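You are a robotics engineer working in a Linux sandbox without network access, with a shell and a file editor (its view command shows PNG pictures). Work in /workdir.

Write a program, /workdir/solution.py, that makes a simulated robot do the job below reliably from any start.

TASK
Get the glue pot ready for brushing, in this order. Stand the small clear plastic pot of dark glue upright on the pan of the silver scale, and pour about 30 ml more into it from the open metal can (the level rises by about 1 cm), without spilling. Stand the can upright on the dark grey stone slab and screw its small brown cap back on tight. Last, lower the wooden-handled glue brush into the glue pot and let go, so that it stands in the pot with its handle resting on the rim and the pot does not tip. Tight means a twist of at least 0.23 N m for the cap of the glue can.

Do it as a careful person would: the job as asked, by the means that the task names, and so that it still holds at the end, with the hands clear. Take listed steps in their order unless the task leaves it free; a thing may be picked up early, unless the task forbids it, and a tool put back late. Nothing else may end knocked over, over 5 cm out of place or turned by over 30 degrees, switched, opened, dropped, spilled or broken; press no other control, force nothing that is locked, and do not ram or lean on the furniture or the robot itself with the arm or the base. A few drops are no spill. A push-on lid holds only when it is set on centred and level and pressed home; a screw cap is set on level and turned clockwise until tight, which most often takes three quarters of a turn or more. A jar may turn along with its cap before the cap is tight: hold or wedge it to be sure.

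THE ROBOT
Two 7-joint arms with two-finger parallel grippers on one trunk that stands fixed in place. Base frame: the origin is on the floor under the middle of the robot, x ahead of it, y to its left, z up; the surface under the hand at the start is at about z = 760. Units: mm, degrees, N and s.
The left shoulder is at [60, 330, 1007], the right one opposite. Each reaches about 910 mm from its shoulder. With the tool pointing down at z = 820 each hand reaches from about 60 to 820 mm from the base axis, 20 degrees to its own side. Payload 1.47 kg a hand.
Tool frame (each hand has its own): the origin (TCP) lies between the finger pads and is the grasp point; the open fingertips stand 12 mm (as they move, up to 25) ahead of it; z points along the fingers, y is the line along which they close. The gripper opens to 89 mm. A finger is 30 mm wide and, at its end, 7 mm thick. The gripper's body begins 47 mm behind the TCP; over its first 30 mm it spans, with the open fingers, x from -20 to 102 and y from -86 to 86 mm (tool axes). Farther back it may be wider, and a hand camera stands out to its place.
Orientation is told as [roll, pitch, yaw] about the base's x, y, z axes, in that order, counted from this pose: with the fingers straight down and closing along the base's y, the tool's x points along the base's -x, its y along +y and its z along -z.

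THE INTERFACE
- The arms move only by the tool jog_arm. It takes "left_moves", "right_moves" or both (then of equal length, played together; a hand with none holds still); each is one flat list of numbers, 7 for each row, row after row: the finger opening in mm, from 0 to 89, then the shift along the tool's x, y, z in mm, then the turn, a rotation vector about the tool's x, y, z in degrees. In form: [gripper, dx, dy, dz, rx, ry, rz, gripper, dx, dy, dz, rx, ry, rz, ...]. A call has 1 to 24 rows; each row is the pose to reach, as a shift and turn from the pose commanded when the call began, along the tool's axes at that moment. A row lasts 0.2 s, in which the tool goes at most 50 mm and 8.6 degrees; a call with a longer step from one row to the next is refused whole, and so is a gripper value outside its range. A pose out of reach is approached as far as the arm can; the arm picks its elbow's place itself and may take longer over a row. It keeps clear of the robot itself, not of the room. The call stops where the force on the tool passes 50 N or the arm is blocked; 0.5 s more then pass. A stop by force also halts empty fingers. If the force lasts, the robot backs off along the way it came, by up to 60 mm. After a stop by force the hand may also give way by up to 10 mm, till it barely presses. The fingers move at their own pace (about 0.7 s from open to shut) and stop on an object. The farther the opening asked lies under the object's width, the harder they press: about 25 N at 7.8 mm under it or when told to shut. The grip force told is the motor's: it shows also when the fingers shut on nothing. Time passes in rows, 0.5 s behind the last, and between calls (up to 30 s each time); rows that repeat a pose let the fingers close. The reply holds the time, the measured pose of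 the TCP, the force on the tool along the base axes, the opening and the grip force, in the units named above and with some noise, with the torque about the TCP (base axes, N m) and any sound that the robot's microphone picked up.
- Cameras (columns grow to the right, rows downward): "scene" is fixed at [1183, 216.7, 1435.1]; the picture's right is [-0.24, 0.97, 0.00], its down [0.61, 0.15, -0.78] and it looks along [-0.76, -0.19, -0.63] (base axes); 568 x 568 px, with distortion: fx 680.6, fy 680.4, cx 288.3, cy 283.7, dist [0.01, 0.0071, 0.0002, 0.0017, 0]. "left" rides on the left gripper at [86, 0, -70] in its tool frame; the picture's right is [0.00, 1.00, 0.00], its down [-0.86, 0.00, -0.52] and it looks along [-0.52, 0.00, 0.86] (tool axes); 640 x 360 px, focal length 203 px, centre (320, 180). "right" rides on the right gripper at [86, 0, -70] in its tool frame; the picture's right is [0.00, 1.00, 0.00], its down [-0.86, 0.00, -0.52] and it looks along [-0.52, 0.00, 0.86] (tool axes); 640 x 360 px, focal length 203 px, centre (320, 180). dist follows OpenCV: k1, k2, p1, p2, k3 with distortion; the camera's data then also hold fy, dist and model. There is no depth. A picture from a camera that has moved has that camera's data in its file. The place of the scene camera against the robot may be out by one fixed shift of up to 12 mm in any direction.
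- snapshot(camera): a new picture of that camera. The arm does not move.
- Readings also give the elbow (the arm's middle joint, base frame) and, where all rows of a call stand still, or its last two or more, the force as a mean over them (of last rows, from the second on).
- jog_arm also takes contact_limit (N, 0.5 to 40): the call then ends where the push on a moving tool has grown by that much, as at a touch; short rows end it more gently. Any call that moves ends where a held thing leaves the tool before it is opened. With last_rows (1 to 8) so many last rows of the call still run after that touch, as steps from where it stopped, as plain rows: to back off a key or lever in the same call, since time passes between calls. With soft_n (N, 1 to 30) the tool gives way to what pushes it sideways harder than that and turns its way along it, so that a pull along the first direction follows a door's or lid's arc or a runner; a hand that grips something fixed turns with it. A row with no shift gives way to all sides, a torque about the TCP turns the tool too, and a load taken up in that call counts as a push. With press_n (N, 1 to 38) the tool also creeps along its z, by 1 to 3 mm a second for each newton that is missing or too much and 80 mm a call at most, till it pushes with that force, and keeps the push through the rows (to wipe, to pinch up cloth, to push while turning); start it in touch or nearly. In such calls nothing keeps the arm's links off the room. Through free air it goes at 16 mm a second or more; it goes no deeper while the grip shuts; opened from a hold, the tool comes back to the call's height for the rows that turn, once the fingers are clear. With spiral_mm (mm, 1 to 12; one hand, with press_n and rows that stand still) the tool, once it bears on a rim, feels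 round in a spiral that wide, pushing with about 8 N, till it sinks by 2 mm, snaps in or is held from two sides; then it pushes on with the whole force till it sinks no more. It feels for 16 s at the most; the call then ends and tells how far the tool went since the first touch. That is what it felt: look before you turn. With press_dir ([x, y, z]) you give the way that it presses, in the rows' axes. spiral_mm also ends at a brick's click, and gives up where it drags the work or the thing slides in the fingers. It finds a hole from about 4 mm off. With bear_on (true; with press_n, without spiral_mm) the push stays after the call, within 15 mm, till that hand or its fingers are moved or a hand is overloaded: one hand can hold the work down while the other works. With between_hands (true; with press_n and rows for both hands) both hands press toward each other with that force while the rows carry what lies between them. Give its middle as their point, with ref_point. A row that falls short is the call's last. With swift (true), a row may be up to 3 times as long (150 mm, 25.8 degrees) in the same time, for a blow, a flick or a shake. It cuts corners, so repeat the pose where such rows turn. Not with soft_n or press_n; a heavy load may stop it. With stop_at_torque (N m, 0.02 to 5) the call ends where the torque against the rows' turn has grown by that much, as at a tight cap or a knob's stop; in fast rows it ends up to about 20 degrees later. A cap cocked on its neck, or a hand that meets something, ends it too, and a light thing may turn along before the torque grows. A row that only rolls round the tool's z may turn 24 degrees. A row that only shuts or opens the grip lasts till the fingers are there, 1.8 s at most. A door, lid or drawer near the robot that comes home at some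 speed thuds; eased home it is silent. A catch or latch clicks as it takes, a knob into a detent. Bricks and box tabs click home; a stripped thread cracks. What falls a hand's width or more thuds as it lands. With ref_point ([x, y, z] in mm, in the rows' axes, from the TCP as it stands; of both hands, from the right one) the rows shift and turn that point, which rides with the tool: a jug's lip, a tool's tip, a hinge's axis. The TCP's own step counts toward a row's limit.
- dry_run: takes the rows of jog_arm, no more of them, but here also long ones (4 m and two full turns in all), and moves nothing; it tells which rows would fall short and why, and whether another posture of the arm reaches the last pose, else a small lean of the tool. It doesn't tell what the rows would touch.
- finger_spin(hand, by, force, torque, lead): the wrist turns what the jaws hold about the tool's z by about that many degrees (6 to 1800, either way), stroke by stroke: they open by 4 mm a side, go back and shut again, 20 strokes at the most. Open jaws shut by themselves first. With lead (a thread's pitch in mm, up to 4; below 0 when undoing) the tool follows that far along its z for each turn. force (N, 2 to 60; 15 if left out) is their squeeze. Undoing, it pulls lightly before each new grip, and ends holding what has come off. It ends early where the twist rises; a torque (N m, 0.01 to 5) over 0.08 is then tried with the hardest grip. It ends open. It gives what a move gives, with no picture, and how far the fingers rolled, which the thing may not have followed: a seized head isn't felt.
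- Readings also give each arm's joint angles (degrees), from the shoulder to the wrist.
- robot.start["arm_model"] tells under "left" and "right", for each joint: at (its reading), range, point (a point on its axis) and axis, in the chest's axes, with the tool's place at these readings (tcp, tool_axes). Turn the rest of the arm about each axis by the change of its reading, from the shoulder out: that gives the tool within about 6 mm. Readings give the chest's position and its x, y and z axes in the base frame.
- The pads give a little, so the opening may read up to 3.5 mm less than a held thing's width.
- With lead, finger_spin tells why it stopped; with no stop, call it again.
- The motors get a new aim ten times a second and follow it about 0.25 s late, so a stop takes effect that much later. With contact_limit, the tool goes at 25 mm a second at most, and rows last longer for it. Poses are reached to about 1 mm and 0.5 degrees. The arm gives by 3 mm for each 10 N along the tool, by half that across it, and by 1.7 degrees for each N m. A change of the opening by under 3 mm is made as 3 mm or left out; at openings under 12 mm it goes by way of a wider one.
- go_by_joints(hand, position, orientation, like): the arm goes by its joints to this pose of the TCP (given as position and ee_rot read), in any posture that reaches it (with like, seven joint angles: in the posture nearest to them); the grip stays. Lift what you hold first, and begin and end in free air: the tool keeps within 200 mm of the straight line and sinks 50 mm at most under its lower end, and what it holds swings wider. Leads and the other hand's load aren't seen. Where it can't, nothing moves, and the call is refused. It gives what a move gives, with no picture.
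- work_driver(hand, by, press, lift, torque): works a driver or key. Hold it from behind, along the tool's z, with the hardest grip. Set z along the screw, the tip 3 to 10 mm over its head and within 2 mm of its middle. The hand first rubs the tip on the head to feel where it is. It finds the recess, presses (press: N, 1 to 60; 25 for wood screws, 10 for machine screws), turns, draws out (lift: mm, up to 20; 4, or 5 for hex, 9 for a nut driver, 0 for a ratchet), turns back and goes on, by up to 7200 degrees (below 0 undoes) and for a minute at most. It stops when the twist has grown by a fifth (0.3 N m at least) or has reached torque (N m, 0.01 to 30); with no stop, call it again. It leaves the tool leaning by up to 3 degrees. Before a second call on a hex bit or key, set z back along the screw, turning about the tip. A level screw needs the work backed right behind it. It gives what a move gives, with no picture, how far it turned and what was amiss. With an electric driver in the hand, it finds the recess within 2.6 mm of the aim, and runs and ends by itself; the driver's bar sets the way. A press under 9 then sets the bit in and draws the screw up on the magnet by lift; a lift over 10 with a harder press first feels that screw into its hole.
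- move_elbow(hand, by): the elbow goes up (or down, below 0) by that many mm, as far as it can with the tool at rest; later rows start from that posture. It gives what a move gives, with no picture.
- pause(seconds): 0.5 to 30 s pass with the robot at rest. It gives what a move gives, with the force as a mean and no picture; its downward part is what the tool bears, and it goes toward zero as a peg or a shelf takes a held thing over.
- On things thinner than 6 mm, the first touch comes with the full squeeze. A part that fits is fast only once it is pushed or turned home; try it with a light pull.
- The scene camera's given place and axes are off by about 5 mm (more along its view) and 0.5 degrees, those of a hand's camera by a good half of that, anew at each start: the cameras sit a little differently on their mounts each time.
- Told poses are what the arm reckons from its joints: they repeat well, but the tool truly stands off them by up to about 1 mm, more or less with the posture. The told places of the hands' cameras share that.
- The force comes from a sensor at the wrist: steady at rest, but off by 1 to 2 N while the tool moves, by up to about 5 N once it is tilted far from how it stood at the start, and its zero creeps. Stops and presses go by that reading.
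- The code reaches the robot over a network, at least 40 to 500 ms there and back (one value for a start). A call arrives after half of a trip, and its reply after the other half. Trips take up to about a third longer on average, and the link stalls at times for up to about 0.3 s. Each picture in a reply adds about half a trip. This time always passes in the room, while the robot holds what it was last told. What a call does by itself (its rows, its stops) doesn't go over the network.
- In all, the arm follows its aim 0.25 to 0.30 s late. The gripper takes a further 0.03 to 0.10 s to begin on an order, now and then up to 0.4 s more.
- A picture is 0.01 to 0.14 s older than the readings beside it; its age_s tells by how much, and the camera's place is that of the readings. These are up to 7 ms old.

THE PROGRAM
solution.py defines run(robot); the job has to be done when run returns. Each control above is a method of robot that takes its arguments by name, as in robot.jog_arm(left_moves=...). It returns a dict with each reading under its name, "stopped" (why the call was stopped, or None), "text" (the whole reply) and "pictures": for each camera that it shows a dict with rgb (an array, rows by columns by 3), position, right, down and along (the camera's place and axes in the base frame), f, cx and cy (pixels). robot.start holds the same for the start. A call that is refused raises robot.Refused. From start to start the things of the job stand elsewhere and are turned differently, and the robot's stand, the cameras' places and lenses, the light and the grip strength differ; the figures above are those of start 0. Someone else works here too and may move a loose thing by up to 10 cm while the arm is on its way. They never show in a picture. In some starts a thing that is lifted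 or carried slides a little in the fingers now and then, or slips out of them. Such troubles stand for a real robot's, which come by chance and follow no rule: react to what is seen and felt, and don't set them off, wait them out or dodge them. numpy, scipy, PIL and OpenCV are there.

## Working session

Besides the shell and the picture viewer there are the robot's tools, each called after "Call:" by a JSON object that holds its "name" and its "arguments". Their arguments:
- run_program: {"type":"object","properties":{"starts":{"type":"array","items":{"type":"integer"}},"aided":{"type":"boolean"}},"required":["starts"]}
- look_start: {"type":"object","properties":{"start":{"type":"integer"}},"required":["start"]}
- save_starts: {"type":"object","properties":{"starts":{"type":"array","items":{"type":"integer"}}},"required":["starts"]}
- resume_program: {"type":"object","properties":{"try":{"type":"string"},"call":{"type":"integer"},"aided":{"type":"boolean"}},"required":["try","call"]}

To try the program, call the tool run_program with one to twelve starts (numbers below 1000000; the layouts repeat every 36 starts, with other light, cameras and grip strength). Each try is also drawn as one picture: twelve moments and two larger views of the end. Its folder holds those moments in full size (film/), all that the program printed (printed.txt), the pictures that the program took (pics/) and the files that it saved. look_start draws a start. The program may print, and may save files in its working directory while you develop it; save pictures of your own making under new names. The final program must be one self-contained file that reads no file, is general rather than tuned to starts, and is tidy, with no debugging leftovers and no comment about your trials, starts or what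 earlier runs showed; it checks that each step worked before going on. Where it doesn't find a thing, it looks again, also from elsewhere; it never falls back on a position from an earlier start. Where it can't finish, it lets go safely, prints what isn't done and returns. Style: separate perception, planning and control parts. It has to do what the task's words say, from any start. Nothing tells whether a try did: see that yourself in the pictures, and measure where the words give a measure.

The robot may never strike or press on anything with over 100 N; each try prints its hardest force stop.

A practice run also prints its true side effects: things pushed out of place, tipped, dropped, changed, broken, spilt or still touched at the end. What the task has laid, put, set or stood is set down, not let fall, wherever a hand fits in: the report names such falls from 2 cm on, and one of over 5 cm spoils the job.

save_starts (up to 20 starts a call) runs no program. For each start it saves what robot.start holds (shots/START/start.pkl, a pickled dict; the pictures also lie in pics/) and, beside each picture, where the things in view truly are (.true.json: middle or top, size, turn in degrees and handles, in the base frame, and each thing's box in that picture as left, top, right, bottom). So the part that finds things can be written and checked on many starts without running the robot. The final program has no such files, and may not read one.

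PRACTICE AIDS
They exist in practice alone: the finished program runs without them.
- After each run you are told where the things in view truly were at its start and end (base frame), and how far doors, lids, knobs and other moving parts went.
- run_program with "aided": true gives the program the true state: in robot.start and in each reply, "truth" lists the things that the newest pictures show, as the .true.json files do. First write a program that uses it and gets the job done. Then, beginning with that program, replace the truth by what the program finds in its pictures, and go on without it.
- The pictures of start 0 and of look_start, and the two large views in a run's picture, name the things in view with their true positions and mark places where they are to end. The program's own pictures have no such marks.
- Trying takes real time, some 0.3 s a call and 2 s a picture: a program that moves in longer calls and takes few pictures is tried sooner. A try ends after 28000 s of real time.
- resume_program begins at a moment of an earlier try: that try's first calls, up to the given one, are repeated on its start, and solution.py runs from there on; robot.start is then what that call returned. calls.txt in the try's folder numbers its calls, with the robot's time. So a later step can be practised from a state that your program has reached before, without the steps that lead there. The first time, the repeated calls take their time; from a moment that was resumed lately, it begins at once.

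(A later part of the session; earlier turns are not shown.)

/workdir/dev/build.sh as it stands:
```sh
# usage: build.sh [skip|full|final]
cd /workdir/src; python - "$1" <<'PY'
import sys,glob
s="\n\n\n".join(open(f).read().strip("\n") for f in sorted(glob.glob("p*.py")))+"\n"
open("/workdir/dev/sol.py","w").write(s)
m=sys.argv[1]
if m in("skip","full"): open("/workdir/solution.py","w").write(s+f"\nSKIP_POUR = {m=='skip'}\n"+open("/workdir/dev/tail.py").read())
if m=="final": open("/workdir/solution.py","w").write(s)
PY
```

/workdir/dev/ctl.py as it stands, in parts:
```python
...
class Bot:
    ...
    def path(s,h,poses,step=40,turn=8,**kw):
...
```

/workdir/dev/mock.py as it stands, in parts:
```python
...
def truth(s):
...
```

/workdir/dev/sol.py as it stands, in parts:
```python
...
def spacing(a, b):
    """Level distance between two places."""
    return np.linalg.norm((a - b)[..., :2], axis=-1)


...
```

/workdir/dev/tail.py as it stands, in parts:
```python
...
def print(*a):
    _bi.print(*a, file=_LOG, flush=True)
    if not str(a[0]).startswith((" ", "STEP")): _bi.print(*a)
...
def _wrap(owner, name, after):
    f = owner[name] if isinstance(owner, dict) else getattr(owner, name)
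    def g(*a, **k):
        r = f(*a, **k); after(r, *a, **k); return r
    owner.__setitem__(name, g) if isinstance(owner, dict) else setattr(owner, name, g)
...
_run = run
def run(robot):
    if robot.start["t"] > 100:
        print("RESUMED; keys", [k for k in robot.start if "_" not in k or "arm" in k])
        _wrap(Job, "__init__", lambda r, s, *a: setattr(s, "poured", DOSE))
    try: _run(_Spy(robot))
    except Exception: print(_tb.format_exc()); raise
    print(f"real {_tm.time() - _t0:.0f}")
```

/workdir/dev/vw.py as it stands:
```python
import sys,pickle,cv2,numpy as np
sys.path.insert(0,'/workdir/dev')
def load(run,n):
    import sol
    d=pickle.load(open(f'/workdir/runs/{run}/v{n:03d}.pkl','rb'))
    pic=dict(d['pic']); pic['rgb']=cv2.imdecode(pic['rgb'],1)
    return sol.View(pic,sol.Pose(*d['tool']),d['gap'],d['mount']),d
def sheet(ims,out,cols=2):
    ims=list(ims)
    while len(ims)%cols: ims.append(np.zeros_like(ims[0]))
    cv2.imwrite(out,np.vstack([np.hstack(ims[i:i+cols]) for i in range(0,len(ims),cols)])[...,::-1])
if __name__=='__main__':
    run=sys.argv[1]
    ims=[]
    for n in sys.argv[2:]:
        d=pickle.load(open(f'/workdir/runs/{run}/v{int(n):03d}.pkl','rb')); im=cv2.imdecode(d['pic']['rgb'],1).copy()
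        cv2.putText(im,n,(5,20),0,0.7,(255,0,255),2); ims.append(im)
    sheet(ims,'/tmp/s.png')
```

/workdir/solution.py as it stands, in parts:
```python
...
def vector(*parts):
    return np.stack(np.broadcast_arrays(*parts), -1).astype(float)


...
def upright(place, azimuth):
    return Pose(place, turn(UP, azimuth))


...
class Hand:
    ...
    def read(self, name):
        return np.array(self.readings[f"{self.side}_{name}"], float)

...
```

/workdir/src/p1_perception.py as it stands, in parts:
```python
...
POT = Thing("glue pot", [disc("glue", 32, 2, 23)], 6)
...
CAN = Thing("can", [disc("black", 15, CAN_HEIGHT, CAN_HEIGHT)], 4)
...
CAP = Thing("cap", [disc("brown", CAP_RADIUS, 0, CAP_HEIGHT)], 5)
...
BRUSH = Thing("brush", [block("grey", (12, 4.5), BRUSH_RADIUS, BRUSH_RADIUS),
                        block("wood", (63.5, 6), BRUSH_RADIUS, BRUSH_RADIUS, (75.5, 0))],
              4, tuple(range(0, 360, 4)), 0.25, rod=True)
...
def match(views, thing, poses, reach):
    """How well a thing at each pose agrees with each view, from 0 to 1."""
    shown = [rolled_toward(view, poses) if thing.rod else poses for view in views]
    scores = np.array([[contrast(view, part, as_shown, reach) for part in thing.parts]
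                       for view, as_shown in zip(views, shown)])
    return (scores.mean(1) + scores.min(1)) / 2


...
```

```bash
cd /workdir/dev; cat > /tmp/a.py <<'E'
import sys,glob,re,os; sys.path.insert(0,'/workdir/dev')
from mock import *
for f in sorted(glob.glob('/workdir/runs/02*/log.txt')):
    run=f.split('/')[-2]; W=truth(int(run.split('start')[1])%36); seen={}
    for l in open(f):
        m=re.match(r'\s+v(\d+) n1 L760 p\d+ (glue pot|can|cap|brush) at \[(.*?)\]',l)
        if m and m[2] not in seen: seen[m[2]]=np.array(m[3].split(),float)
    print(run,[int(spacing(seen[t.name],W[t].place+[54*(t is BRUSH),0,0])) for t in (POT,CAN,CAP,BRUSH) if t.name in seen],end='; ')
E
python /tmp/a.py; python mock.py "[27]"
```

```text
020_start12 [1, 0, 0, 78]; 020_start13 [0, 0, 0, 1]; 020_start16 [2, 0, 1, 1]; 020_start17 [2, 0, 0, 0]; 020_start18 [0]; 020_start19 [0, 0, 0, 2]; 021_start15 [1, 1, 1, 1]; 021_start18 [1, 0, 0, 1]; 021_start19 [0, 0, 0, 2]; 021_start9 [1, 1, 0, 1]; 022_start51 [1, 1, 1, 1]; 022_start56 [1, 1, 0, 1]; 022_start57 [1, 0, 0, 2]; 022_start58 [1, 0, 0, 2]; 022_start59 [0, 0, 1, 1]; 022_start60 [1, 1, 2, 80]; 023_start61 [1, 2, 1, 2]; 023_start62 [1, 3, 0, 75]; 023_start63 [0, 0, 0, 0]; 023_start64 [1, 0, 0, 0]; 023_start65 [1, 0, 0, 1]; 023_start66 [0, 0, 2, 2]; 023_start67 [0, 0, 0, 1]; 023_start68 [0, 0, 0, 0]; 023_start69 [1, 2, 0, 1]; 023_start70 [1, 1, 0, 2]; 023_start71 [0, 0, 1, 0]; 023_start72 [0, 0, 0, 1]; Done: the pot has had 30 ml of glue.
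27 t315 d_pot[236.  83.  23.] op_up[57. 43. 19.] p_can[36. 18. 18.] brush[266.  71.  25.] | pot 47 can 33 az 14 reading 49 setting 50 inspection 47 cap 17 brace 36 capping 19 brush 46 dip 50 18s
```

```bash
cd /workdir; for r in 020_start12 022_start60 023_start62; do echo == $r; grep "brush at\|STEP" runs/$r/log.txt | cut -c1-150; done; python dev/vw.py 023_start62 $(grep "n1 L760 p625 brush" runs/023_start62/log.txt | head -1 | sed 's/ *v\([0-9]*\).*/\1/') 4
```

```text
== 020_start12
STEP stand_pot real 18
STEP stand_pot real 76
STEP top_up real 138
STEP cap_can real 556
   v124 n2 L760 p39009 brush at [ 498.7 -229.5  765.5] err [3.7 0.5 0.5] true tilt 90 yaw 90.0 az 1 score 0.55
STEP stand_brush real 963
   v202 n2 L760 p39008 brush at [ 475.6 -154.4  765.5] err [3.6 0.6 0.5] true tilt 90 yaw 89.0 az -1 score 0.50
   v208 n1 L760 p625 brush at [ 471.3 -154.8  765.5] err [-0.7  0.2  0.5] true tilt 90 yaw 89.0 az -1 score 0.50
   v210 n1 L760 p625 brush at [ 471.1 -154.3  765.5] err [-0.9  0.7  0.5] true tilt 90 yaw 89.0 az 0 score 0.50
   v212 n1 L760 p625 brush at [ 470.1 -153.2  765.5] err [-1.9  1.8  0.5] true tilt 90 yaw 89.0 az 0 score 0.47
   v220 HELD brush at [535.1 158.3 977.5] err [ 0.1 -0.7  0.5] true tilt 150 yaw 151.0 moved [-3.8 -0.  -0.1] pivot [-0.   1.8  0. ] score 0.52
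   v224 HELD brush at [522.2 242.5 958.3] err [ 0.2 -1.5 -0.7] true tilt 142 yaw 169.0 moved [-2.9 -0.  -0.1] pivot [-0.   1.3  0. ] score 0.61
STEP None real 1070
== 022_start60
STEP stand_pot real 18
STEP top_up real 98
STEP cap_can real 657
   v105 n2 L760 p39006 brush at [ 501.1 -230.3  765.5] az 0 score 0.58
STEP stand_brush real 1003
   v179 n2 L760 p39007 brush at [ 544.1 -162.3  765.5] az -3 score 0.58
   v185 n1 L760 p625 brush at [ 537.5 -161.5  765.5] az -3 score 0.59
   v187 n1 L760 p625 brush at [ 536.6 -161.5  765.5] az -2 score 0.56
   v189 n1 L760 p625 brush at [ 536.7 -161.7  765.5] az -3 score 0.69
   v197 HELD brush at [540.9 165.6 974.4] moved [-1. -0.  0.] pivot [ 0. -0.  0.] score 0.53
   v201 HELD brush at [532.7 245.8 957.1] moved [-0.9 -0.  -0. ] pivot [-0.  0.  0.] score 0.54
STEP None real 1108
== 023_start62
STEP stand_pot real 14
STEP top_up real 122
STEP cap_can real 941
   v112 n2 L760 p39011 brush at [ 645.6 -228.9  765.5] az 1 score 0.45
   v112 n4 L760 p39011 brush at [ 645.1 -228.3  765.5] az 1 score 0.59
STEP stand_brush real 1322
   v190 n2 L760 p39009 brush at [ 716.7 -268.6  765.5] az 1 score 0.43
   v190 n4 L760 p39009 brush at [ 714.6 -268.1  765.5] az 2 score 0.57
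   v196 n1 L760 p625 brush at [ 710.8 -267.4  765.5] az 1 score 0.46
   v198 n1 L760 p625 brush at [ 709.5 -268.2  765.5] az 0 score 0.57
   v200 n1 L760 p625 brush at [ 709.8 -268.4  765.5] az 0 score 0.61
   v208 HELD brush at [666.6 168.3 975.2] moved [-2.3 -0.  -0.1] pivot [0. 2. 0.] score 0.48
   v212 HELD brush at [759.9 183.  959.3] moved [-2.5 -0.  -0.1] pivot [0.  2.1 0. ] score 0.57
STEP None real 1483
```

View /workdir/runs/023_start62/film.png

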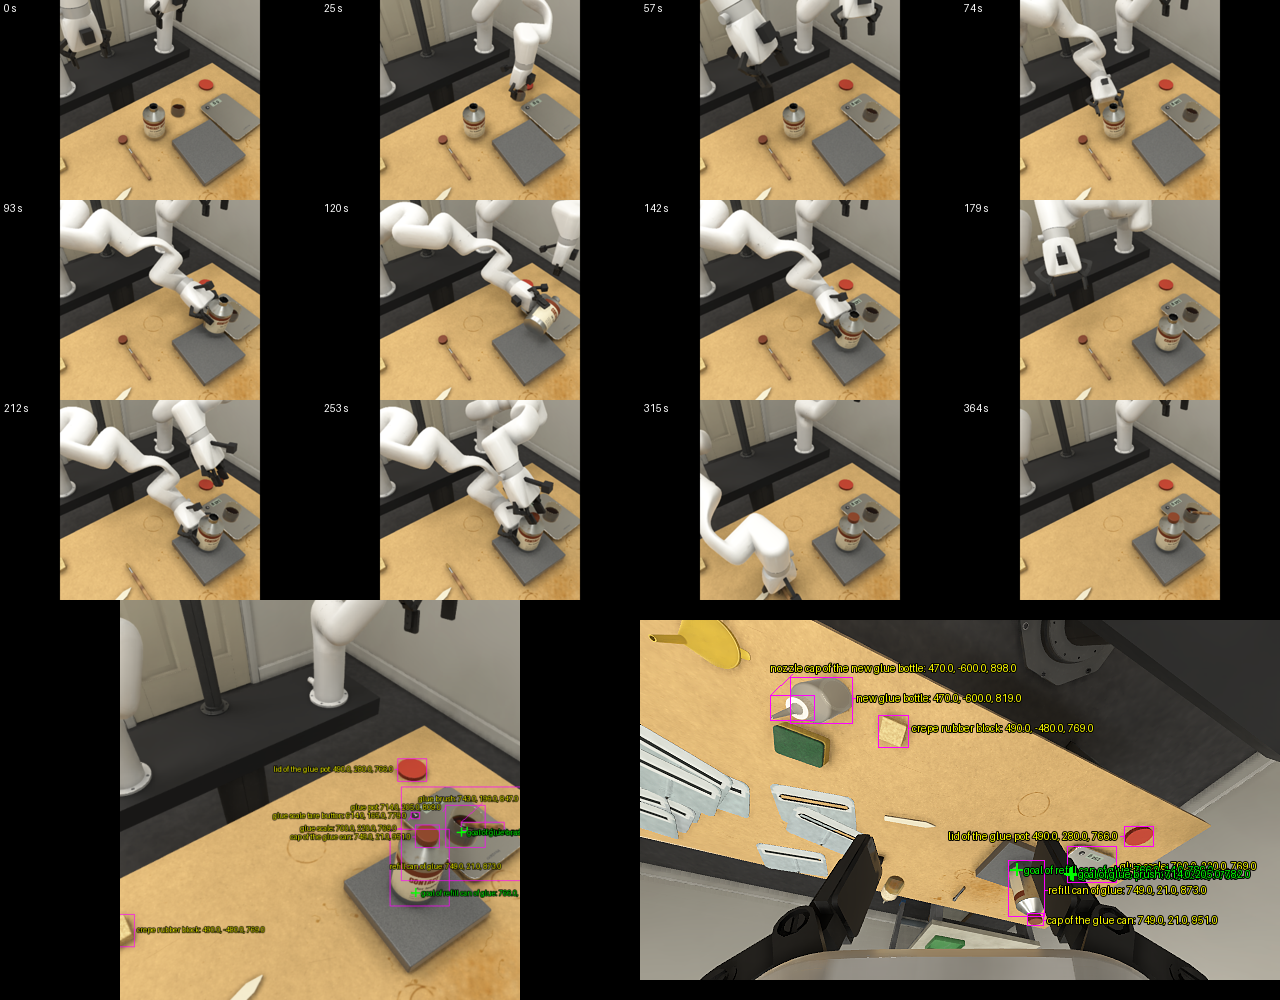

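```bash
cd /workdir; cp dev/tail.py /tmp/tail_orig.py; python - <<'E'
p='/workdir/dev/tail.py'; s=open(p).read()
s=s.replace('''    try: _run(''','''        def _late(r, s, *a):
            s.cap_set_on = s.cap_tight = True; s.brush_lean = 90.; s.bench[CAN] = upright(vector(717, -90, 790), 0)
        _wrap(Job, "__init__", _late)
    try: _run(''')
open(p,'w').write(s)
E
sh dev/build.sh full; cp /tmp/tail_orig.py dev/tail.py; tail -12 solution.py
```

```text
    Job.dose = _dose
_run = run
def run(robot):
    if robot.start["t"] > 100:
        print("RESUMED; keys", [k for k in robot.start if "_" not in k or "arm" in k])
        _wrap(Job, "__init__", lambda r, s, *a: setattr(s, "poured", DOSE))
        def _late(r, s, *a):
            s.cap_set_on = s.cap_tight = True; s.brush_lean = 90.; s.bench[CAN] = upright(vector(717, -90, 790), 0)
        _wrap(Job, "__init__", _late)
    try: _run(_Spy(robot))
    except Exception: print(_tb.format_exc()); raise
    print(f"real {_tm.time() - _t0:.0f}")
```

Call:
{"name": "resume_program", "arguments": {"try": "023_start63", "call": 246}}

```text
start 63: the program ran to its end; ended at 505 s after 42 calls; force stops 0; side effects: none; picture: runs/024_start63/film.png
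truly, at the start (base frame, mm): glue pot middle [517.0, 7.0, 791.0], turned -91.0 degrees; glue scale pan top [718.0, 170.0, 778.0], turned -90.0 degrees; refill can of glue middle [576.0, -117.0, 843.0], turned 75.0 degrees; granite slab top [777.0, -122.0, 789.0], turned 107.0 degrees; glue brush middle [645.0, -280.0, 765.0], turned 90.0 degrees; glue pot top [517.0, 7.0, 764.0], turned -91.0 degrees; lid of the glue pot middle [490.0, 230.0, 766.0], turned 90.0 degrees; glue scale tare button middle [614.0, 115.0, 779.0], slid to -0.0 (shut 0.0, open 2.0); cap of the glue can middle [530.0, -280.0, 767.0], turned 90.0 degrees
truly, at the end (base frame, mm): glue pot middle [709.0, 165.0, 809.0], turned -133.0 degrees; glue scale pan top [718.0, 170.0, 778.0], turned -90.0 degrees; refill can of glue middle [714.0, -92.0, 873.0], turned 171.0 degrees; granite slab top [777.0, -122.0, 789.0], turned 107.0 degrees; glue brush middle [708.0, 194.0, 847.0], turned 89.0 degrees; glue pot top [709.0, 165.0, 782.0], turned -133.0 degrees; nozzle cap of the new glue bottle middle [470.0, -650.0, 898.0], turned 90.0 degrees; lid of the glue pot middle [490.0, 230.0, 766.0], turned 90.0 degrees; crepe rubber block middle [490.0, -530.0, 769.0], turned 90.0 degrees; glue scale tare button middle [614.0, 115.0, 779.0], slid to -0.0 (shut 0.0, open 2.0); new glue bottle middle [470.0, -650.0, 819.0], turned 90.0 degrees
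truly, parts that move: glue scale tare button slides from 0 (shut) to 2 (open) mm: -0 at the start, -0 to -0 on the way, -0 at the end
RESUMED; keys ['stopped', 'text', 't', 'chest position', 'chest axes', 'pictures', 'arm_model']
Done: the pot has had 30 ml of glue.
real 1840
```

```bash
cd /workdir; ls; ls runs | tail -30; cat dev/build.sh; wc -l src/*.py
```

```text
dev
pics
runs
shots
solution.py
src
src_v015
src_v016
src_v017
src_v019
src_v020
src_v021
start0
view
019_start9
020_start12
020_start13
020_start16
020_start17
020_start18
020_start19
021_start15
021_start18
021_start19
021_start9
022_start51
022_start56
022_start57
022_start58
022_start59
022_start60
023_start61
023_start62
023_start63
023_start64
023_start65
023_start66
023_start67
023_start68
023_start69
023_start70
023_start71
023_start72
024_start63
# usage: build.sh [skip|full|final]
cd /workdir/src; python - "$1" <<'PY'
import sys,glob
s="\n\n\n".join(open(f).read().strip("\n") for f in sorted(glob.glob("p*.py")))+"\n"
open("/workdir/dev/sol.py","w").write(s)
m=sys.argv[1]
if m in("skip","full"): open("/workdir/solution.py","w").write(s+f"\nSKIP_POUR = {m=='skip'}\n"+open("/workdir/dev/tail.py").read())
if m=="final": open("/workdir/solution.py","w").write(s)
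PY
  119 src/p0_head.py
  401 src/p1_perception.py
  468 src/p2_planning.py
  620 src/p3_control.py
 1608 total
```

```bash
cd /workdir; sh dev/build.sh full; cat src/p0_head.py src/p1_perception.py
```

```text
"""Gets the glue pot ready for brushing.

The pot goes on the scale and is topped up from the can, by the scale's display. The can goes on
the slab and is capped. The brush is stood in the pot. Units: mm, degrees, N, g and s.
"""
import contextlib
import itertools
import warnings
from collections import namedtuple
from dataclasses import dataclass
from functools import partial

import cv2
import numpy as np
from scipy.ndimage import map_coordinates
from scipy.spatial.transform import Rotation

# ======================================================================================
# Sizes and geometry
# ======================================================================================

TABLE = 760.0
POT_RADIUS, POT_HEIGHT = 34.0, 62.0
CAN_RADIUS, CAN_HEIGHT, NECK_RADIUS = 43.0, 166.0, 16.0
CAP_RADIUS, CAP_HEIGHT, CAP_SEAT = 18.5, 15.0, 154.0  # its seat is over the can's foot
BRUSH_LENGTH, BRUSH_RADIUS = 170.0, 5.5
BRUSH_TIP = np.array([-31.0, 0.0, BRUSH_RADIUS])  # from under the ferrule, x toward the handle
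SLAB_HALF, SLAB_TOP = (100.0, 100.0), TABLE + 30
SCALE_HALF, PAN_HALF, PAN_TOP = (110.0, 85.0), (70.0, 70.0), TABLE + 18
PAN_MIDDLE, DISPLAY_MIDDLE, TARE_BUTTON = (18, 0, 18), (-86, 0, 18.5), (-86, -55, 0)
GLUE_DENSITY = 1.2  # g/ml

UP = np.array([0.0, 0.0, 1.0])
FINGERS_DOWN = np.diag([-1.0, 1.0, -1.0])
CAMERA_IN_TOOL = np.array([86.0, 0.0, -70.0])

Pose = namedtuple("Pose", "place axes")
"""A place (..., 3) and a rotation matrix (..., 3, 3); leading dimensions list alternatives."""


def vector(*parts):
    return np.stack(np.broadcast_arrays(*parts), -1).astype(float)


def heading(azimuth):
    return vector(np.cos(np.radians(azimuth)), np.sin(np.radians(azimuth)), 0)


def azimuth_of(direction):
    return np.degrees(np.arctan2(direction[..., 1], direction[..., 0]))


def turn(axis, degrees):
    rotvec = np.asarray(axis, float) * np.radians(degrees)[..., None]
    return Rotation.from_rotvec(rotvec.reshape(-1, 3)).as_matrix().reshape(rotvec.shape + (3,))


def turn_between(axes, other):
    """The rotation vector, along the first axes, that turns them into the others."""
    return Rotation.from_matrix(inverse(axes) @ other).as_rotvec(degrees=True)


def inverse(axes):
    return np.swapaxes(axes, -1, -2)


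def rotate(axes, direction):
    return (axes @ np.asarray(direction, float)[..., None])[..., 0]


def point_of(pose, local):
    return pose.place + rotate(pose.axes, local)


def upright(place, azimuth):
    return Pose(place, turn(UP, azimuth))


def shifted(pose, by):
    return Pose(pose.place + by, pose.axes)


def tool_axes(azimuth, tilt, roll=0.0):
    """Fingers tilted from straight down toward an azimuth; at roll 0 the camera is on top."""
    return turn(UP, azimuth) @ turn([0, -1, 0], tilt) @ FINGERS_DOWN @ turn(UP, roll + 180.0)


def carrying(thing, in_tool):
    """The tool pose that brings a held thing, which sits at in_tool, to the pose thing."""
    axes = thing.axes @ inverse(in_tool.axes)
    return Pose(thing.place - rotate(axes, in_tool.place), axes)


def seen_from(tool, thing):
    return Pose(rotate(inverse(tool.axes), thing.place - tool.place),
                inverse(tool.axes) @ thing.axes)


def composed(tool, in_tool):
    return Pose(point_of(tool, in_tool.place), tool.axes @ in_tool.axes)


def at_height(place, height):
    return vector(place[..., 0], place[..., 1], height)


def spacing(a, b):
    """Level distance between two places."""
    return np.linalg.norm((a - b)[..., :2], axis=-1)


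def grid(*ranges):
    return np.stack(np.meshgrid(*ranges, indexing="ij"), -1).reshape(-1, len(ranges))


def ramp(value, zero, one):
    return np.clip((value - zero) / (one - zero), 0, 1)


# ======================================================================================
# Perception
# ======================================================================================

Part = namedtuple("Part", "cue points normals low high depth")
"""A convex upright prism of one colour cue; depth is how far in from its outline that holds."""
Sighting = namedtuple("Sighting", "pose score")


@dataclass(eq=False)
class Thing:
    """How a thing looks and how it is searched for. Its origin is the middle of its foot."""

    name: str
    parts: list
    step: float
    turns: tuple = (0,)
    least: float = 0.4  # the lowest score that counts as seen
    rod: bool = False


def disc(cue, radius, low, high, middle=(0, 0)):
    normals = heading(np.arange(0, 360, 15.0))[:, :2]
    return Part(cue, radius * normals + middle, normals, low, high, 0.45 * radius)


def block(cue, half, low, high, middle=(0, 0)):
    points, normals = [], []
    for axis, side in itertools.product((0, 1), (-1, 1)):
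        count = 8 if half[1 - axis] >= 0.7 * half[axis] else 2
        for along in np.linspace(-0.8, 0.8, count + 2)[1:-1] * (1.0 if count == 2 else 1.25):
            points.append(np.roll([side, along], axis) * half + middle)
            normals.append(np.roll([side, 0], axis))
    return Part(cue, np.array(points), np.array(normals), low, high, min(0.8 * min(half), 16))


def rod_end(at, outward):
    normals = np.tile([outward, 0.0], (3, 1))
    return Part("wood", vector(at, [-2, 0, 2]), normals, BRUSH_RADIUS, BRUSH_RADIUS, 12)


POT = Thing("glue pot", [disc("glue", 32, 2, 23)], 6)
HELD_POT = Thing("glue pot", POT.parts, 6, least=0.2)
CAN = Thing("can", [disc("black", 15, CAN_HEIGHT, CAN_HEIGHT)], 4)
HELD_CAN = Thing("can", [disc("dark", 15, CAN_HEIGHT, CAN_HEIGHT)], 4)
CAP = Thing("cap", [disc("brown", CAP_RADIUS, 0, CAP_HEIGHT)], 5)
CAP_ON_SIDE = Thing("cap", [block("brown", (CAP_HEIGHT / 2, CAP_RADIUS), 20, 20)], 4, tuple(range(-90, 90, 10)))
CAPPED_CAN = Thing("capped can", [disc("brown", CAP_RADIUS, CAP_SEAT, CAP_SEAT + CAP_HEIGHT)], 5)
SLAB = Thing("slab", [block("stone", (99, 99), 22, 27)], 12, tuple(range(0, 90, 9)), 0.35)
SCALE = Thing("scale", [block("silver", SCALE_HALF, 15, 18)], 12, tuple(range(0, 180, 9)), 0.35)
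BUTTON = Thing("tare button", [disc("dark", 11, 19, 19)], 3)
BRUSH = Thing("brush", [block("grey", (12, 4.5), BRUSH_RADIUS, BRUSH_RADIUS),
                        block("wood", (63.5, 6), BRUSH_RADIUS, BRUSH_RADIUS, (75.5, 0))],
              4, tuple(range(0, 360, 4)), 0.25, rod=True)
NEAR_BRUSH = Thing("brush", [BRUSH.parts[0], BRUSH.parts[1]._replace(cue="brown")],  # in the hand's shadow
                   4, BRUSH.turns, 0.25, rod=True)
HANDLE = Thing("brush handle", [block("wood", (42, 6), BRUSH_RADIUS, BRUSH_RADIUS, (97, 0))],
               4, rod=True)
HELD_BRUSH = Thing("brush", [rod_end(139, 1), rod_end(12, -1), rod_end(-30, -1)], 4, least=0.1, rod=True)


class View:
    """A picture with its camera, and maps of colour cues taken relative to the table top."""

    def __init__(self, picture, tool, gap, mount):
        self.picture, self.tool, self.gap = picture, tool, gap
        self.place = point_of(tool, mount)
        self.axes = np.array([picture["right"], picture["down"], picture["along"]], float)
        self.rgb = picture["rgb"].astype(np.float32) + 2
        self.cues = self._cues()
        hidden = self._own_hand()
        for cue in self.cues.values():
            cue[hidden] = np.nan

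    def _cues(self):
        red, green, blue = np.moveaxis(self.rgb, -1, 0)
        tan = (red > 1.08 * green) & (red < 1.7 * green) & (green > 1.2 * blue) & (green > 60)
        table = np.median(self.rgb[tan], 0) if tan.sum() > 500 else np.float32([225, 175, 105])
        red, light, blue = np.moveaxis(np.log(self.rgb / table), -1, 0)
        cool = blue - red
        redness = red - light + 0.33 * cool  # nil for the table, for grey and for any blend of them
        grey, not_scarlet = ramp(cool, 0.15, 0.45), ramp(redness, 0.46, 0.38)
        return {
            "glue": ramp(light, -0.25, -0.85) * ramp(cool, 0.55, 0.35) * not_scarlet,
            "black": ramp(light, -0.9, -1.7) * ramp(redness - ramp(light, -1.7, -5), 0.25, 0.15),
            "brown": ramp(redness, 0.025, 0.12) * not_scarlet,
            "stone": grey * ramp(light, 0.05, -0.15),
            "silver": grey * ramp(light, -0.65, -0.3),
            "grey": grey,
            "dark": ramp(np.exp(light), 0.8, 0.05),
            "wood": ramp(3 * redness - light, 0.0, 0.8) * (1 - grey),
        }

    def _own_hand(self):
        """Mask of the pixels that the camera's own gripper may cover."""
        mask = np.zeros(self.rgb.shape[:2], np.uint8)
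        mask[332:] = 1
        half, share = self.gap / 2, self.gap / 89
        tip = 25 - 12 * share ** 3
        finger = grid([-16, 16], [half, half + 9], [tip - 44, tip])
        link = np.vstack([grid([-19, 19], [half + 2, half + 21], [tip - 42]),
                          grid([-19, 19], [0.6 * half, 54 + 34 * share], [-58])])
        for corners, side in itertools.product((finger, link), (-1, 1)):
            outline = self.project(point_of(self.tool, corners * [1, side, 1]))
            cv2.fillConvexPoly(mask, cv2.convexHull(np.int32(np.round(outline))), 1)
        return cv2.dilate(mask, np.ones((3, 3), np.uint8)) > 0

    def project(self, points):
        picture = self.picture
        x, y, depth = np.moveaxis((points - self.place) @ self.axes.T, -1, 0)
        x, y = (np.where(depth > 5, part / np.maximum(depth, 5), 5.0) for part in (x, y))
        return picture["f"] * vector(x, y) + [picture["cx"] - 0.5, picture["cy"] - 0.5]

    def sample(self, image, points):
        """Values of an image of this view at points in space; NaN outside it."""
        column, row = np.moveaxis(self.project(points), -1, 0)
        return map_coordinates(image, [row, column], order=1, cval=np.nan)

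    def pixel_size(self, place):
        return np.linalg.norm(place - self.place) / self.picture["f"]


def refine(score_of, start, span, rounds):
    """Climbs a score on shrinking grids; score_of takes rows of parameters and the grid's scale."""
    best = np.array(start, float)
    steps = grid(*[np.linspace(-1, 1, 7) if width else [0.0] for width in span])
    for scale in 0.55 ** np.arange(rounds):
        trials = best + steps * span * scale
        scores = score_of(trials, scale)
        best = trials[scores >= scores.max() - 1e-3].mean(0)
    return best


def camera_offset(views):
    """How far a hand's camera sits from its told place, in tool axes, by its open fingers."""
    def edge_contrast(view, offsets):
        half, light = view.gap / 2, np.log(view.rgb.mean(-1))
        edges = [((-15, half, -21), (-15, half, 7), (-1, -1, 0)),
                 ((-11, half, 11.5), (10, half, 11.5), (0, -1, 1)),
                 ((15, half + 2.5, 11), (15, half + 6, 11), (1, 0, 1)),
                 ((15, half + 7, -3), (15, half + 7, 7), (1, 1, 0)),
                 ((15, half + 8, -21), (15, half + 8, -9), (1, 1, 0))]
        total = 0.0
        for (start, end, outward), side in itertools.product(edges, (-1, 1)):
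            points = np.linspace(start, end, 8) + np.multiply.outer([-1, -0.4, 0.4, 1], outward)[:, None]
            values = view.sample(light, point_of(view.tool, points * [1, side, 1])
                                 - (offsets @ view.tool.axes.T)[:, None, None])
            total += np.clip(values[:, 2:].mean(1) - values[:, :2].mean(1), -1, 2).mean(1)
        return total

    def score_of(offsets, _=None):
        return sum(edge_contrast(view, offsets) for view in views)

    coarse = grid(*[np.arange(-7, 7.1, 1.4)] * 3)
    return refine(score_of, coarse[score_of(coarse).argmax()], [1.5] * 3, 4)


def contrast(view, part, poses, reach):
    """For each pose: how much stronger the part's cue is inside its outline than outside."""
    eye = rotate(inverse(poses.axes), view.place - poses.place)
    facing = ((eye[:, None, :2] - part.points) * part.normals).sum(-1) > 0
    reach = min(max(reach, 2.2 * view.pixel_size(poses.place.mean(0))), part.depth)
    rings = part.points + reach * np.multiply.outer([-1, -0.4, 0.4, 1], part.normals)
    local = vector(rings[..., 0], rings[..., 1], np.where(facing, part.low, part.high)[:, None])
    points = poses.place[:, None, None] + local @ inverse(poses.axes)[:, None]
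    values = view.sample(view.cues[part.cue], points)
    step = values[:, :2].mean(1) - values[:, 2:].mean(1)
    return np.nansum(step, 1) / np.maximum((~np.isnan(step)).sum(1), 0.6 * len(part.points))


def rolled_toward(view, poses):
    """Poses of a round rod, rolled about its length until its top faces the camera."""
    middle, along = point_of(poses, BRUSH_RADIUS * UP), poses.axes[..., 0]
    side = np.cross(view.place - middle, along)
    side /= np.linalg.norm(side, axis=-1, keepdims=True)
    top = np.cross(along, side)
    return Pose(middle - BRUSH_RADIUS * top, np.stack([along, side, top], -1))


def match(views, thing, poses, reach):
    """How well a thing at each pose agrees with each view, from 0 to 1."""
    shown = [rolled_toward(view, poses) if thing.rod else poses for view in views]
    scores = np.array([[contrast(view, part, as_shown, reach) for part in thing.parts]
                       for view, as_shown in zip(views, shown)])
    return (scores.mean(1) + scores.min(1)) / 2


def judged(views, thing, pose):
    """A pose with its score, by the two views that agree with it best."""
    scores = match(views, thing, Pose(pose.place[None], pose.axes[None]), 1.6 * thing.step)[:, 0]
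    return Sighting(pose, np.sort(scores)[-2:].mean())


def find_standing(views, thing, places):
    """The best sighting of a thing that stands at about one of these places."""
    first = thing.parts[0]
    reaches = np.abs((first.points * first.normals).sum(1))
    probes = heading(np.arange(0, 360, 45.0)) * [[[0.6 * reaches.min()]], [[1.5 * reaches.max()]]]
    probes = places[:, None, None] + first.high * UP + probes
    values = np.sort(np.nan_to_num([view.sample(view.cues[first.cue], probes) for view in views]))
    promise = values[:, :, 0].mean(-1) - (values[:, :, 1].mean(-1) + values[:, :, 1, -2]) / 2
    likely = places[np.argsort(-np.maximum(promise, 0).sum(0))[:120]]
    trials = np.array([(*place, yaw) for place in likely for yaw in thing.turns])

    def score_of(rows, scale):
        return match(views, thing, upright(rows[:, :3], rows[:, 3]), 1.6 * thing.step * scale).mean(0)

    span = [thing.step, thing.step, 0, np.ptp(thing.turns[:2])]
    best = refine(score_of, trials[score_of(trials, 1).argmax()], span, 6)
    return judged(views, thing, upright(best[:3], best[3]))


def find_near(views, thing, place, within):
    offsets = np.arange(-within, within + 1, thing.step)
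    return find_standing(views, thing, place + grid(offsets, offsets, [0]))


def corrected(view, thing, known, sighting):
    """A thing's pose by a new sighting; a flat look tells only how far aside it is."""
    sight_line = known.place + thing.parts[0].high * UP - view.place
    shift, along = sighting.pose.place - known.place, heading(azimuth_of(sight_line))
    if spacing(sight_line, 0) > -1.4 * sight_line[2]:
        shift -= along * (along @ shift)
    return Pose(known.place + shift, sighting.pose.axes if thing.rod else known.axes)


def shows_hollow(view, cap):
    """Whether a cap, seen from straight above, is much darker within its rim than on it."""
    rings = np.multiply.outer([12, 17], heading(np.arange(0, 360, 10.0)))
    within, rim = np.nanmean(view.sample(np.log(view.rgb[..., 0]), cap + CAP_HEIGHT * UP + rings), 1)
    return within < rim - 0.17


def facing_display(views, scale, before):
    """Of a scale's two possible poses, the one with the tare button in place; in doubt, as before."""
    def support(pose):
        kept = pose.axes[:, 0] @ before.axes[:, 0] if before else 0
        return find_near(views, BUTTON, point_of(pose, TARE_BUTTON), 9).score + 0.06 * kept

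    return max(scale, Pose(scale.place, scale.axes @ turn(UP, 180)), key=support)


Freedom = namedtuple("Freedom", "point bounds")
"""Bounds on how far a held thing shifts along its x, y and z, and turns about y at a point."""


def find_held(view, thing, grasped, freedom):
    """Where a thing sits in the tool now, given how it was grasped."""
    def in_tool(rows):
        axes = grasped.axes @ turn([0, 1, 0], rows[..., 3])
        point = point_of(grasped, freedom.point + rows[..., :3])
        return Pose(point - rotate(axes, freedom.point), axes)

    def score_of(rows, scale):
        scores = match([view], thing, composed(view.tool, in_tool(rows)), 1.6 * thing.step * scale)[0]
        return scores - 0.002 * np.abs(rows[:, 3])

    trials = grid(*(np.arange(low, high + 1, 4.0) for low, high in freedom.bounds))
    span = [min(high - low, 4) for low, high in freedom.bounds]
    best = refine(score_of, trials[score_of(trials, 1).argmax()], span, 6)
    return Sighting(in_tool(best), score_of(best[None], 1)[0])


def find_leaning(views, pot, toward):
    """The best sighting of the brush as it leans in the pot, more or less toward an azimuth."""
    azimuths = toward + np.arange(-75, 76, 2.5)
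    azimuth, lean, inset = grid(azimuths, np.arange(31, 48, 2.0), [18, 22, 26, 30]).T
    axes = turn(UP, azimuth) @ turn([0, 1, 0], lean - 90)
    tips = pot.place + 6 * UP - inset[:, None] * heading(azimuth)
    poses = Pose(tips - rotate(axes, BRUSH_TIP), axes)
    scores = match(views, HANDLE, poses, 1.6 * HANDLE.step).max(0)
    best = scores.argmax()
    return Sighting(Pose(poses.place[best], poses.axes[best]), scores[best])


FONT = """
..+####+... ....+++.... ..++###+... ..++###+... .....+##+.. .########+.
.+######+.. ..+####.... .+#######+. .+#######.. ....+###+.. .###++#+#+.
.###..+##.. .+#####.... .###..+##+. +##+..+##+. ...++###+.. .##+.......
+##+...##+. .++.+##.... +##+...###. ++++...##+. ...++###+.. .##+.......
+##....##+. ....+##.... .......##+. .......##+. ..+#+++#+.. .##+.++....
+##....##+. ....+##.... ......+##+. ......+#+.. .+#++++#+.. +#######+..
+##....###. ....+##.... .....+##+.. ...+####... .+#+..+#+.. +########+.
+##....###. ....+##.... ....+###... ...++###+.. +++...+#+.. +##+...###.
+##....##+. ....+##.... ...+##+.... ......+##+. +++..+##+.. .......+##.
+##....##+. ....+##.... ..+##+..... .......+##. ##########+ .......+##+
+##+...##+. ....+##.... .+##+...... +#+....+##. +#########+ .++....+##.
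.###..+##.. ....+##+... +###+.++++. +##+..+##+. ......##+.. +##+..+##+.
.+######+.. .+########+ +#########. .+#######+. ......##+.. .########..
..+####+... .+########+ +#########. ..+####+... ......##+.. ..+####+...

...+####... ##########. ..+++##++.. ..+#####+.. ...........
..#######.. +#########. .+#######+. .+#######+. ...........
.+##+.+##+. ......+##+. .+##...###. .##+..+###. ...........
.##+...++.. ......+##.. .##+...+##. +##+...+##. ..+++++.+++
+##........ .....+##+.. .##+...+##. +##+...+##. .+#####+##+
+##+++++... .....##+... ..##+.+##+. +##+...+##+ .###..+###+
+########.. ....+##.... ..+#####+.. +###+.+###+ +##+...+##+
+###..+##+. ....##+.... ..##++###+. .+########+ +##+...+##+
+##+...+##. ...+##+.... .##+...+##. ..+###++##+ +##....+##+
+##....+##. ...###..... .##+...+##+ .......+##. +##....+##+
+##+...+##. ..+###..... .##+...+##+ .+++...+##. +##+...+##+
.###..+##+. ..+##+..... .###...+##. .###++###+. .###+.+###+
.+#######.. ..+##...... .+###++##+. .+######+.. .+########+
..+####++.. ..###...... ..+#####+.. ..++##++... ..+##+..##+
........... ........... ........... ........... .......+##+
........... ........... ........... ........... .##+...+##.
........... ........... ........... ........... .+###+###+.
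........... ........... ........... ........... ..+####++..
"""


def glyph_images():
    """The display's signs 0 to 9 and g, at two pixels a millimetre."""
    images = []
    for rows in FONT.strip().split("\n\n"):
        for glyph in zip(*(row.split() for row in rows.splitlines())):
            ink = np.float32([[".+#".index(mark) / 2 for mark in row] for row in glyph])
            ink = np.pad(ink, ((1, 19 - len(ink)), (0, 0)))
            images.append(cv2.GaussianBlur(cv2.resize(ink, None, fx=2, fy=2), (0, 0), 0.7))
    return images


def display_ink(view, scale):
    """The display as from straight above, two pixels a millimetre: how much darker than its ground."""
    across, down = np.meshgrid(np.arange(-60, 52, 0.5), np.arange(-30, 30, 0.5))
    points = point_of(scale, DISPLAY_MIDDLE + vector(-down, -across, 0))
    image = np.nan_to_num(view.sample(view.rgb[..., 1], points))
    ground = cv2.morphologyEx(cv2.GaussianBlur(image, (0, 0), 1), cv2.MORPH_CLOSE, np.ones((15, 15)))
    return np.clip(1 - image / (ground + 1), 0, 1).astype(np.float32)


def read_grams(ink):
    """The number before the unit, read from right to left, or None where it can't be read."""
    fits = np.array([cv2.dilate(cv2.matchTemplate(ink, glyph, cv2.TM_CCOEFF_NORMED), np.ones((3, 3)))
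                     for glyph in glyph_images()])
    digit, unit = fits[:10].max(0), fits[10]
    total = unit[:, 100:] + digit[:, 66:-34] + digit[:, 44:-56].clip(0.6)
    row, first = np.unravel_index(total.argmax(), total.shape)
    faint, figures = ink[row + 8:row + 30, first + 102:first + 120].mean() / 4, ""
    for column in range(first + 66, first - 1, -22):
        cell = ink[row:row + 30, column:column + 20]
        if len(figures) == 3 or cell[2:12, 2:].mean() < faint:
            sign = -1 if cell[16:25, 8:18].mean(1).max() > 2.5 * faint else 1
            return sign * int(figures) if figures else None
        if min(digit[row, column], unit[row, first + 100]) < 0.7:
            break
        figures = str(fits[:10, row, column].argmax()) + figures
    return None


Obstacle = namedtuple("Obstacle", "top half radius")
"""An upright box with rounded corners, from the floor to the pose of its top."""


def rests_within(place, pose, half, margin=0.0):
    local = rotate(inverse(pose.axes), place - pose.place)
    return np.all(np.abs(local[..., :2]) <= np.array(half) - margin, axis=-1)


class Bench(dict):
    """The pose at which each thing was last seen."""

    PLATFORMS = {SCALE: (SCALE_HALF, PAN_TOP), SLAB: (SLAB_HALF, SLAB_TOP)}
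    BULK = [  # top of its middle, half sides, radius of its corners
        (POT, (0, 0, POT_HEIGHT), (0, 0), POT_RADIUS),
        (CAN, (0, 0, 135), (0, 0), CAN_RADIUS),
        (CAN, (0, 0, CAP_SEAT + CAP_HEIGHT), (0, 0), NECK_RADIUS),
        (SCALE, (0, 0, PAN_TOP - TABLE), SCALE_HALF, 0),
        (SLAB, (0, 0, SLAB_TOP - TABLE), SLAB_HALF, 0),
        (BRUSH, (BRUSH_TIP[0] + BRUSH_LENGTH / 2, 0, 11), (BRUSH_LENGTH / 2 - 8, 0), 4),
    ]

    @property
    def pan(self):
        return Pose(point_of(self[SCALE], PAN_MIDDLE), self[SCALE].axes)

    @property
    def pot_on_pan(self):
        return rests_within(self[POT].place, self.pan, PAN_HALF, POT_RADIUS)

    @property
    def can_on_slab(self):
        return rests_within(self[CAN].place, self[SLAB], SLAB_HALF, CAN_RADIUS - 15)

    def search(self, views, thing):
        """The best sighting of a thing on the table or, if it is a loose one, on scale or slab."""
        places = grid(np.arange(290, 960, thing.step), np.arange(-470, 470, thing.step), [TABLE])
        if thing not in self.PLATFORMS:
            for platform, (half, top) in self.PLATFORMS.items():
                places[rests_within(places, self[platform], half), 2] = top
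        if thing in (CAP, BRUSH):
            places = places[spacing(places, self[POT].place) > POT_RADIUS + 15]
        pose, score = find_standing(views, thing, places)
        if thing is SCALE:
            pose = facing_display(views, pose, self.get(SCALE))
        return Sighting(pose, score)

    def obstacles(self, *without):
        return [Obstacle(Pose(point_of(self[thing], top), self[thing].axes), half, radius)
                for thing, top, half, radius in self.BULK if thing in self and thing not in without]
```

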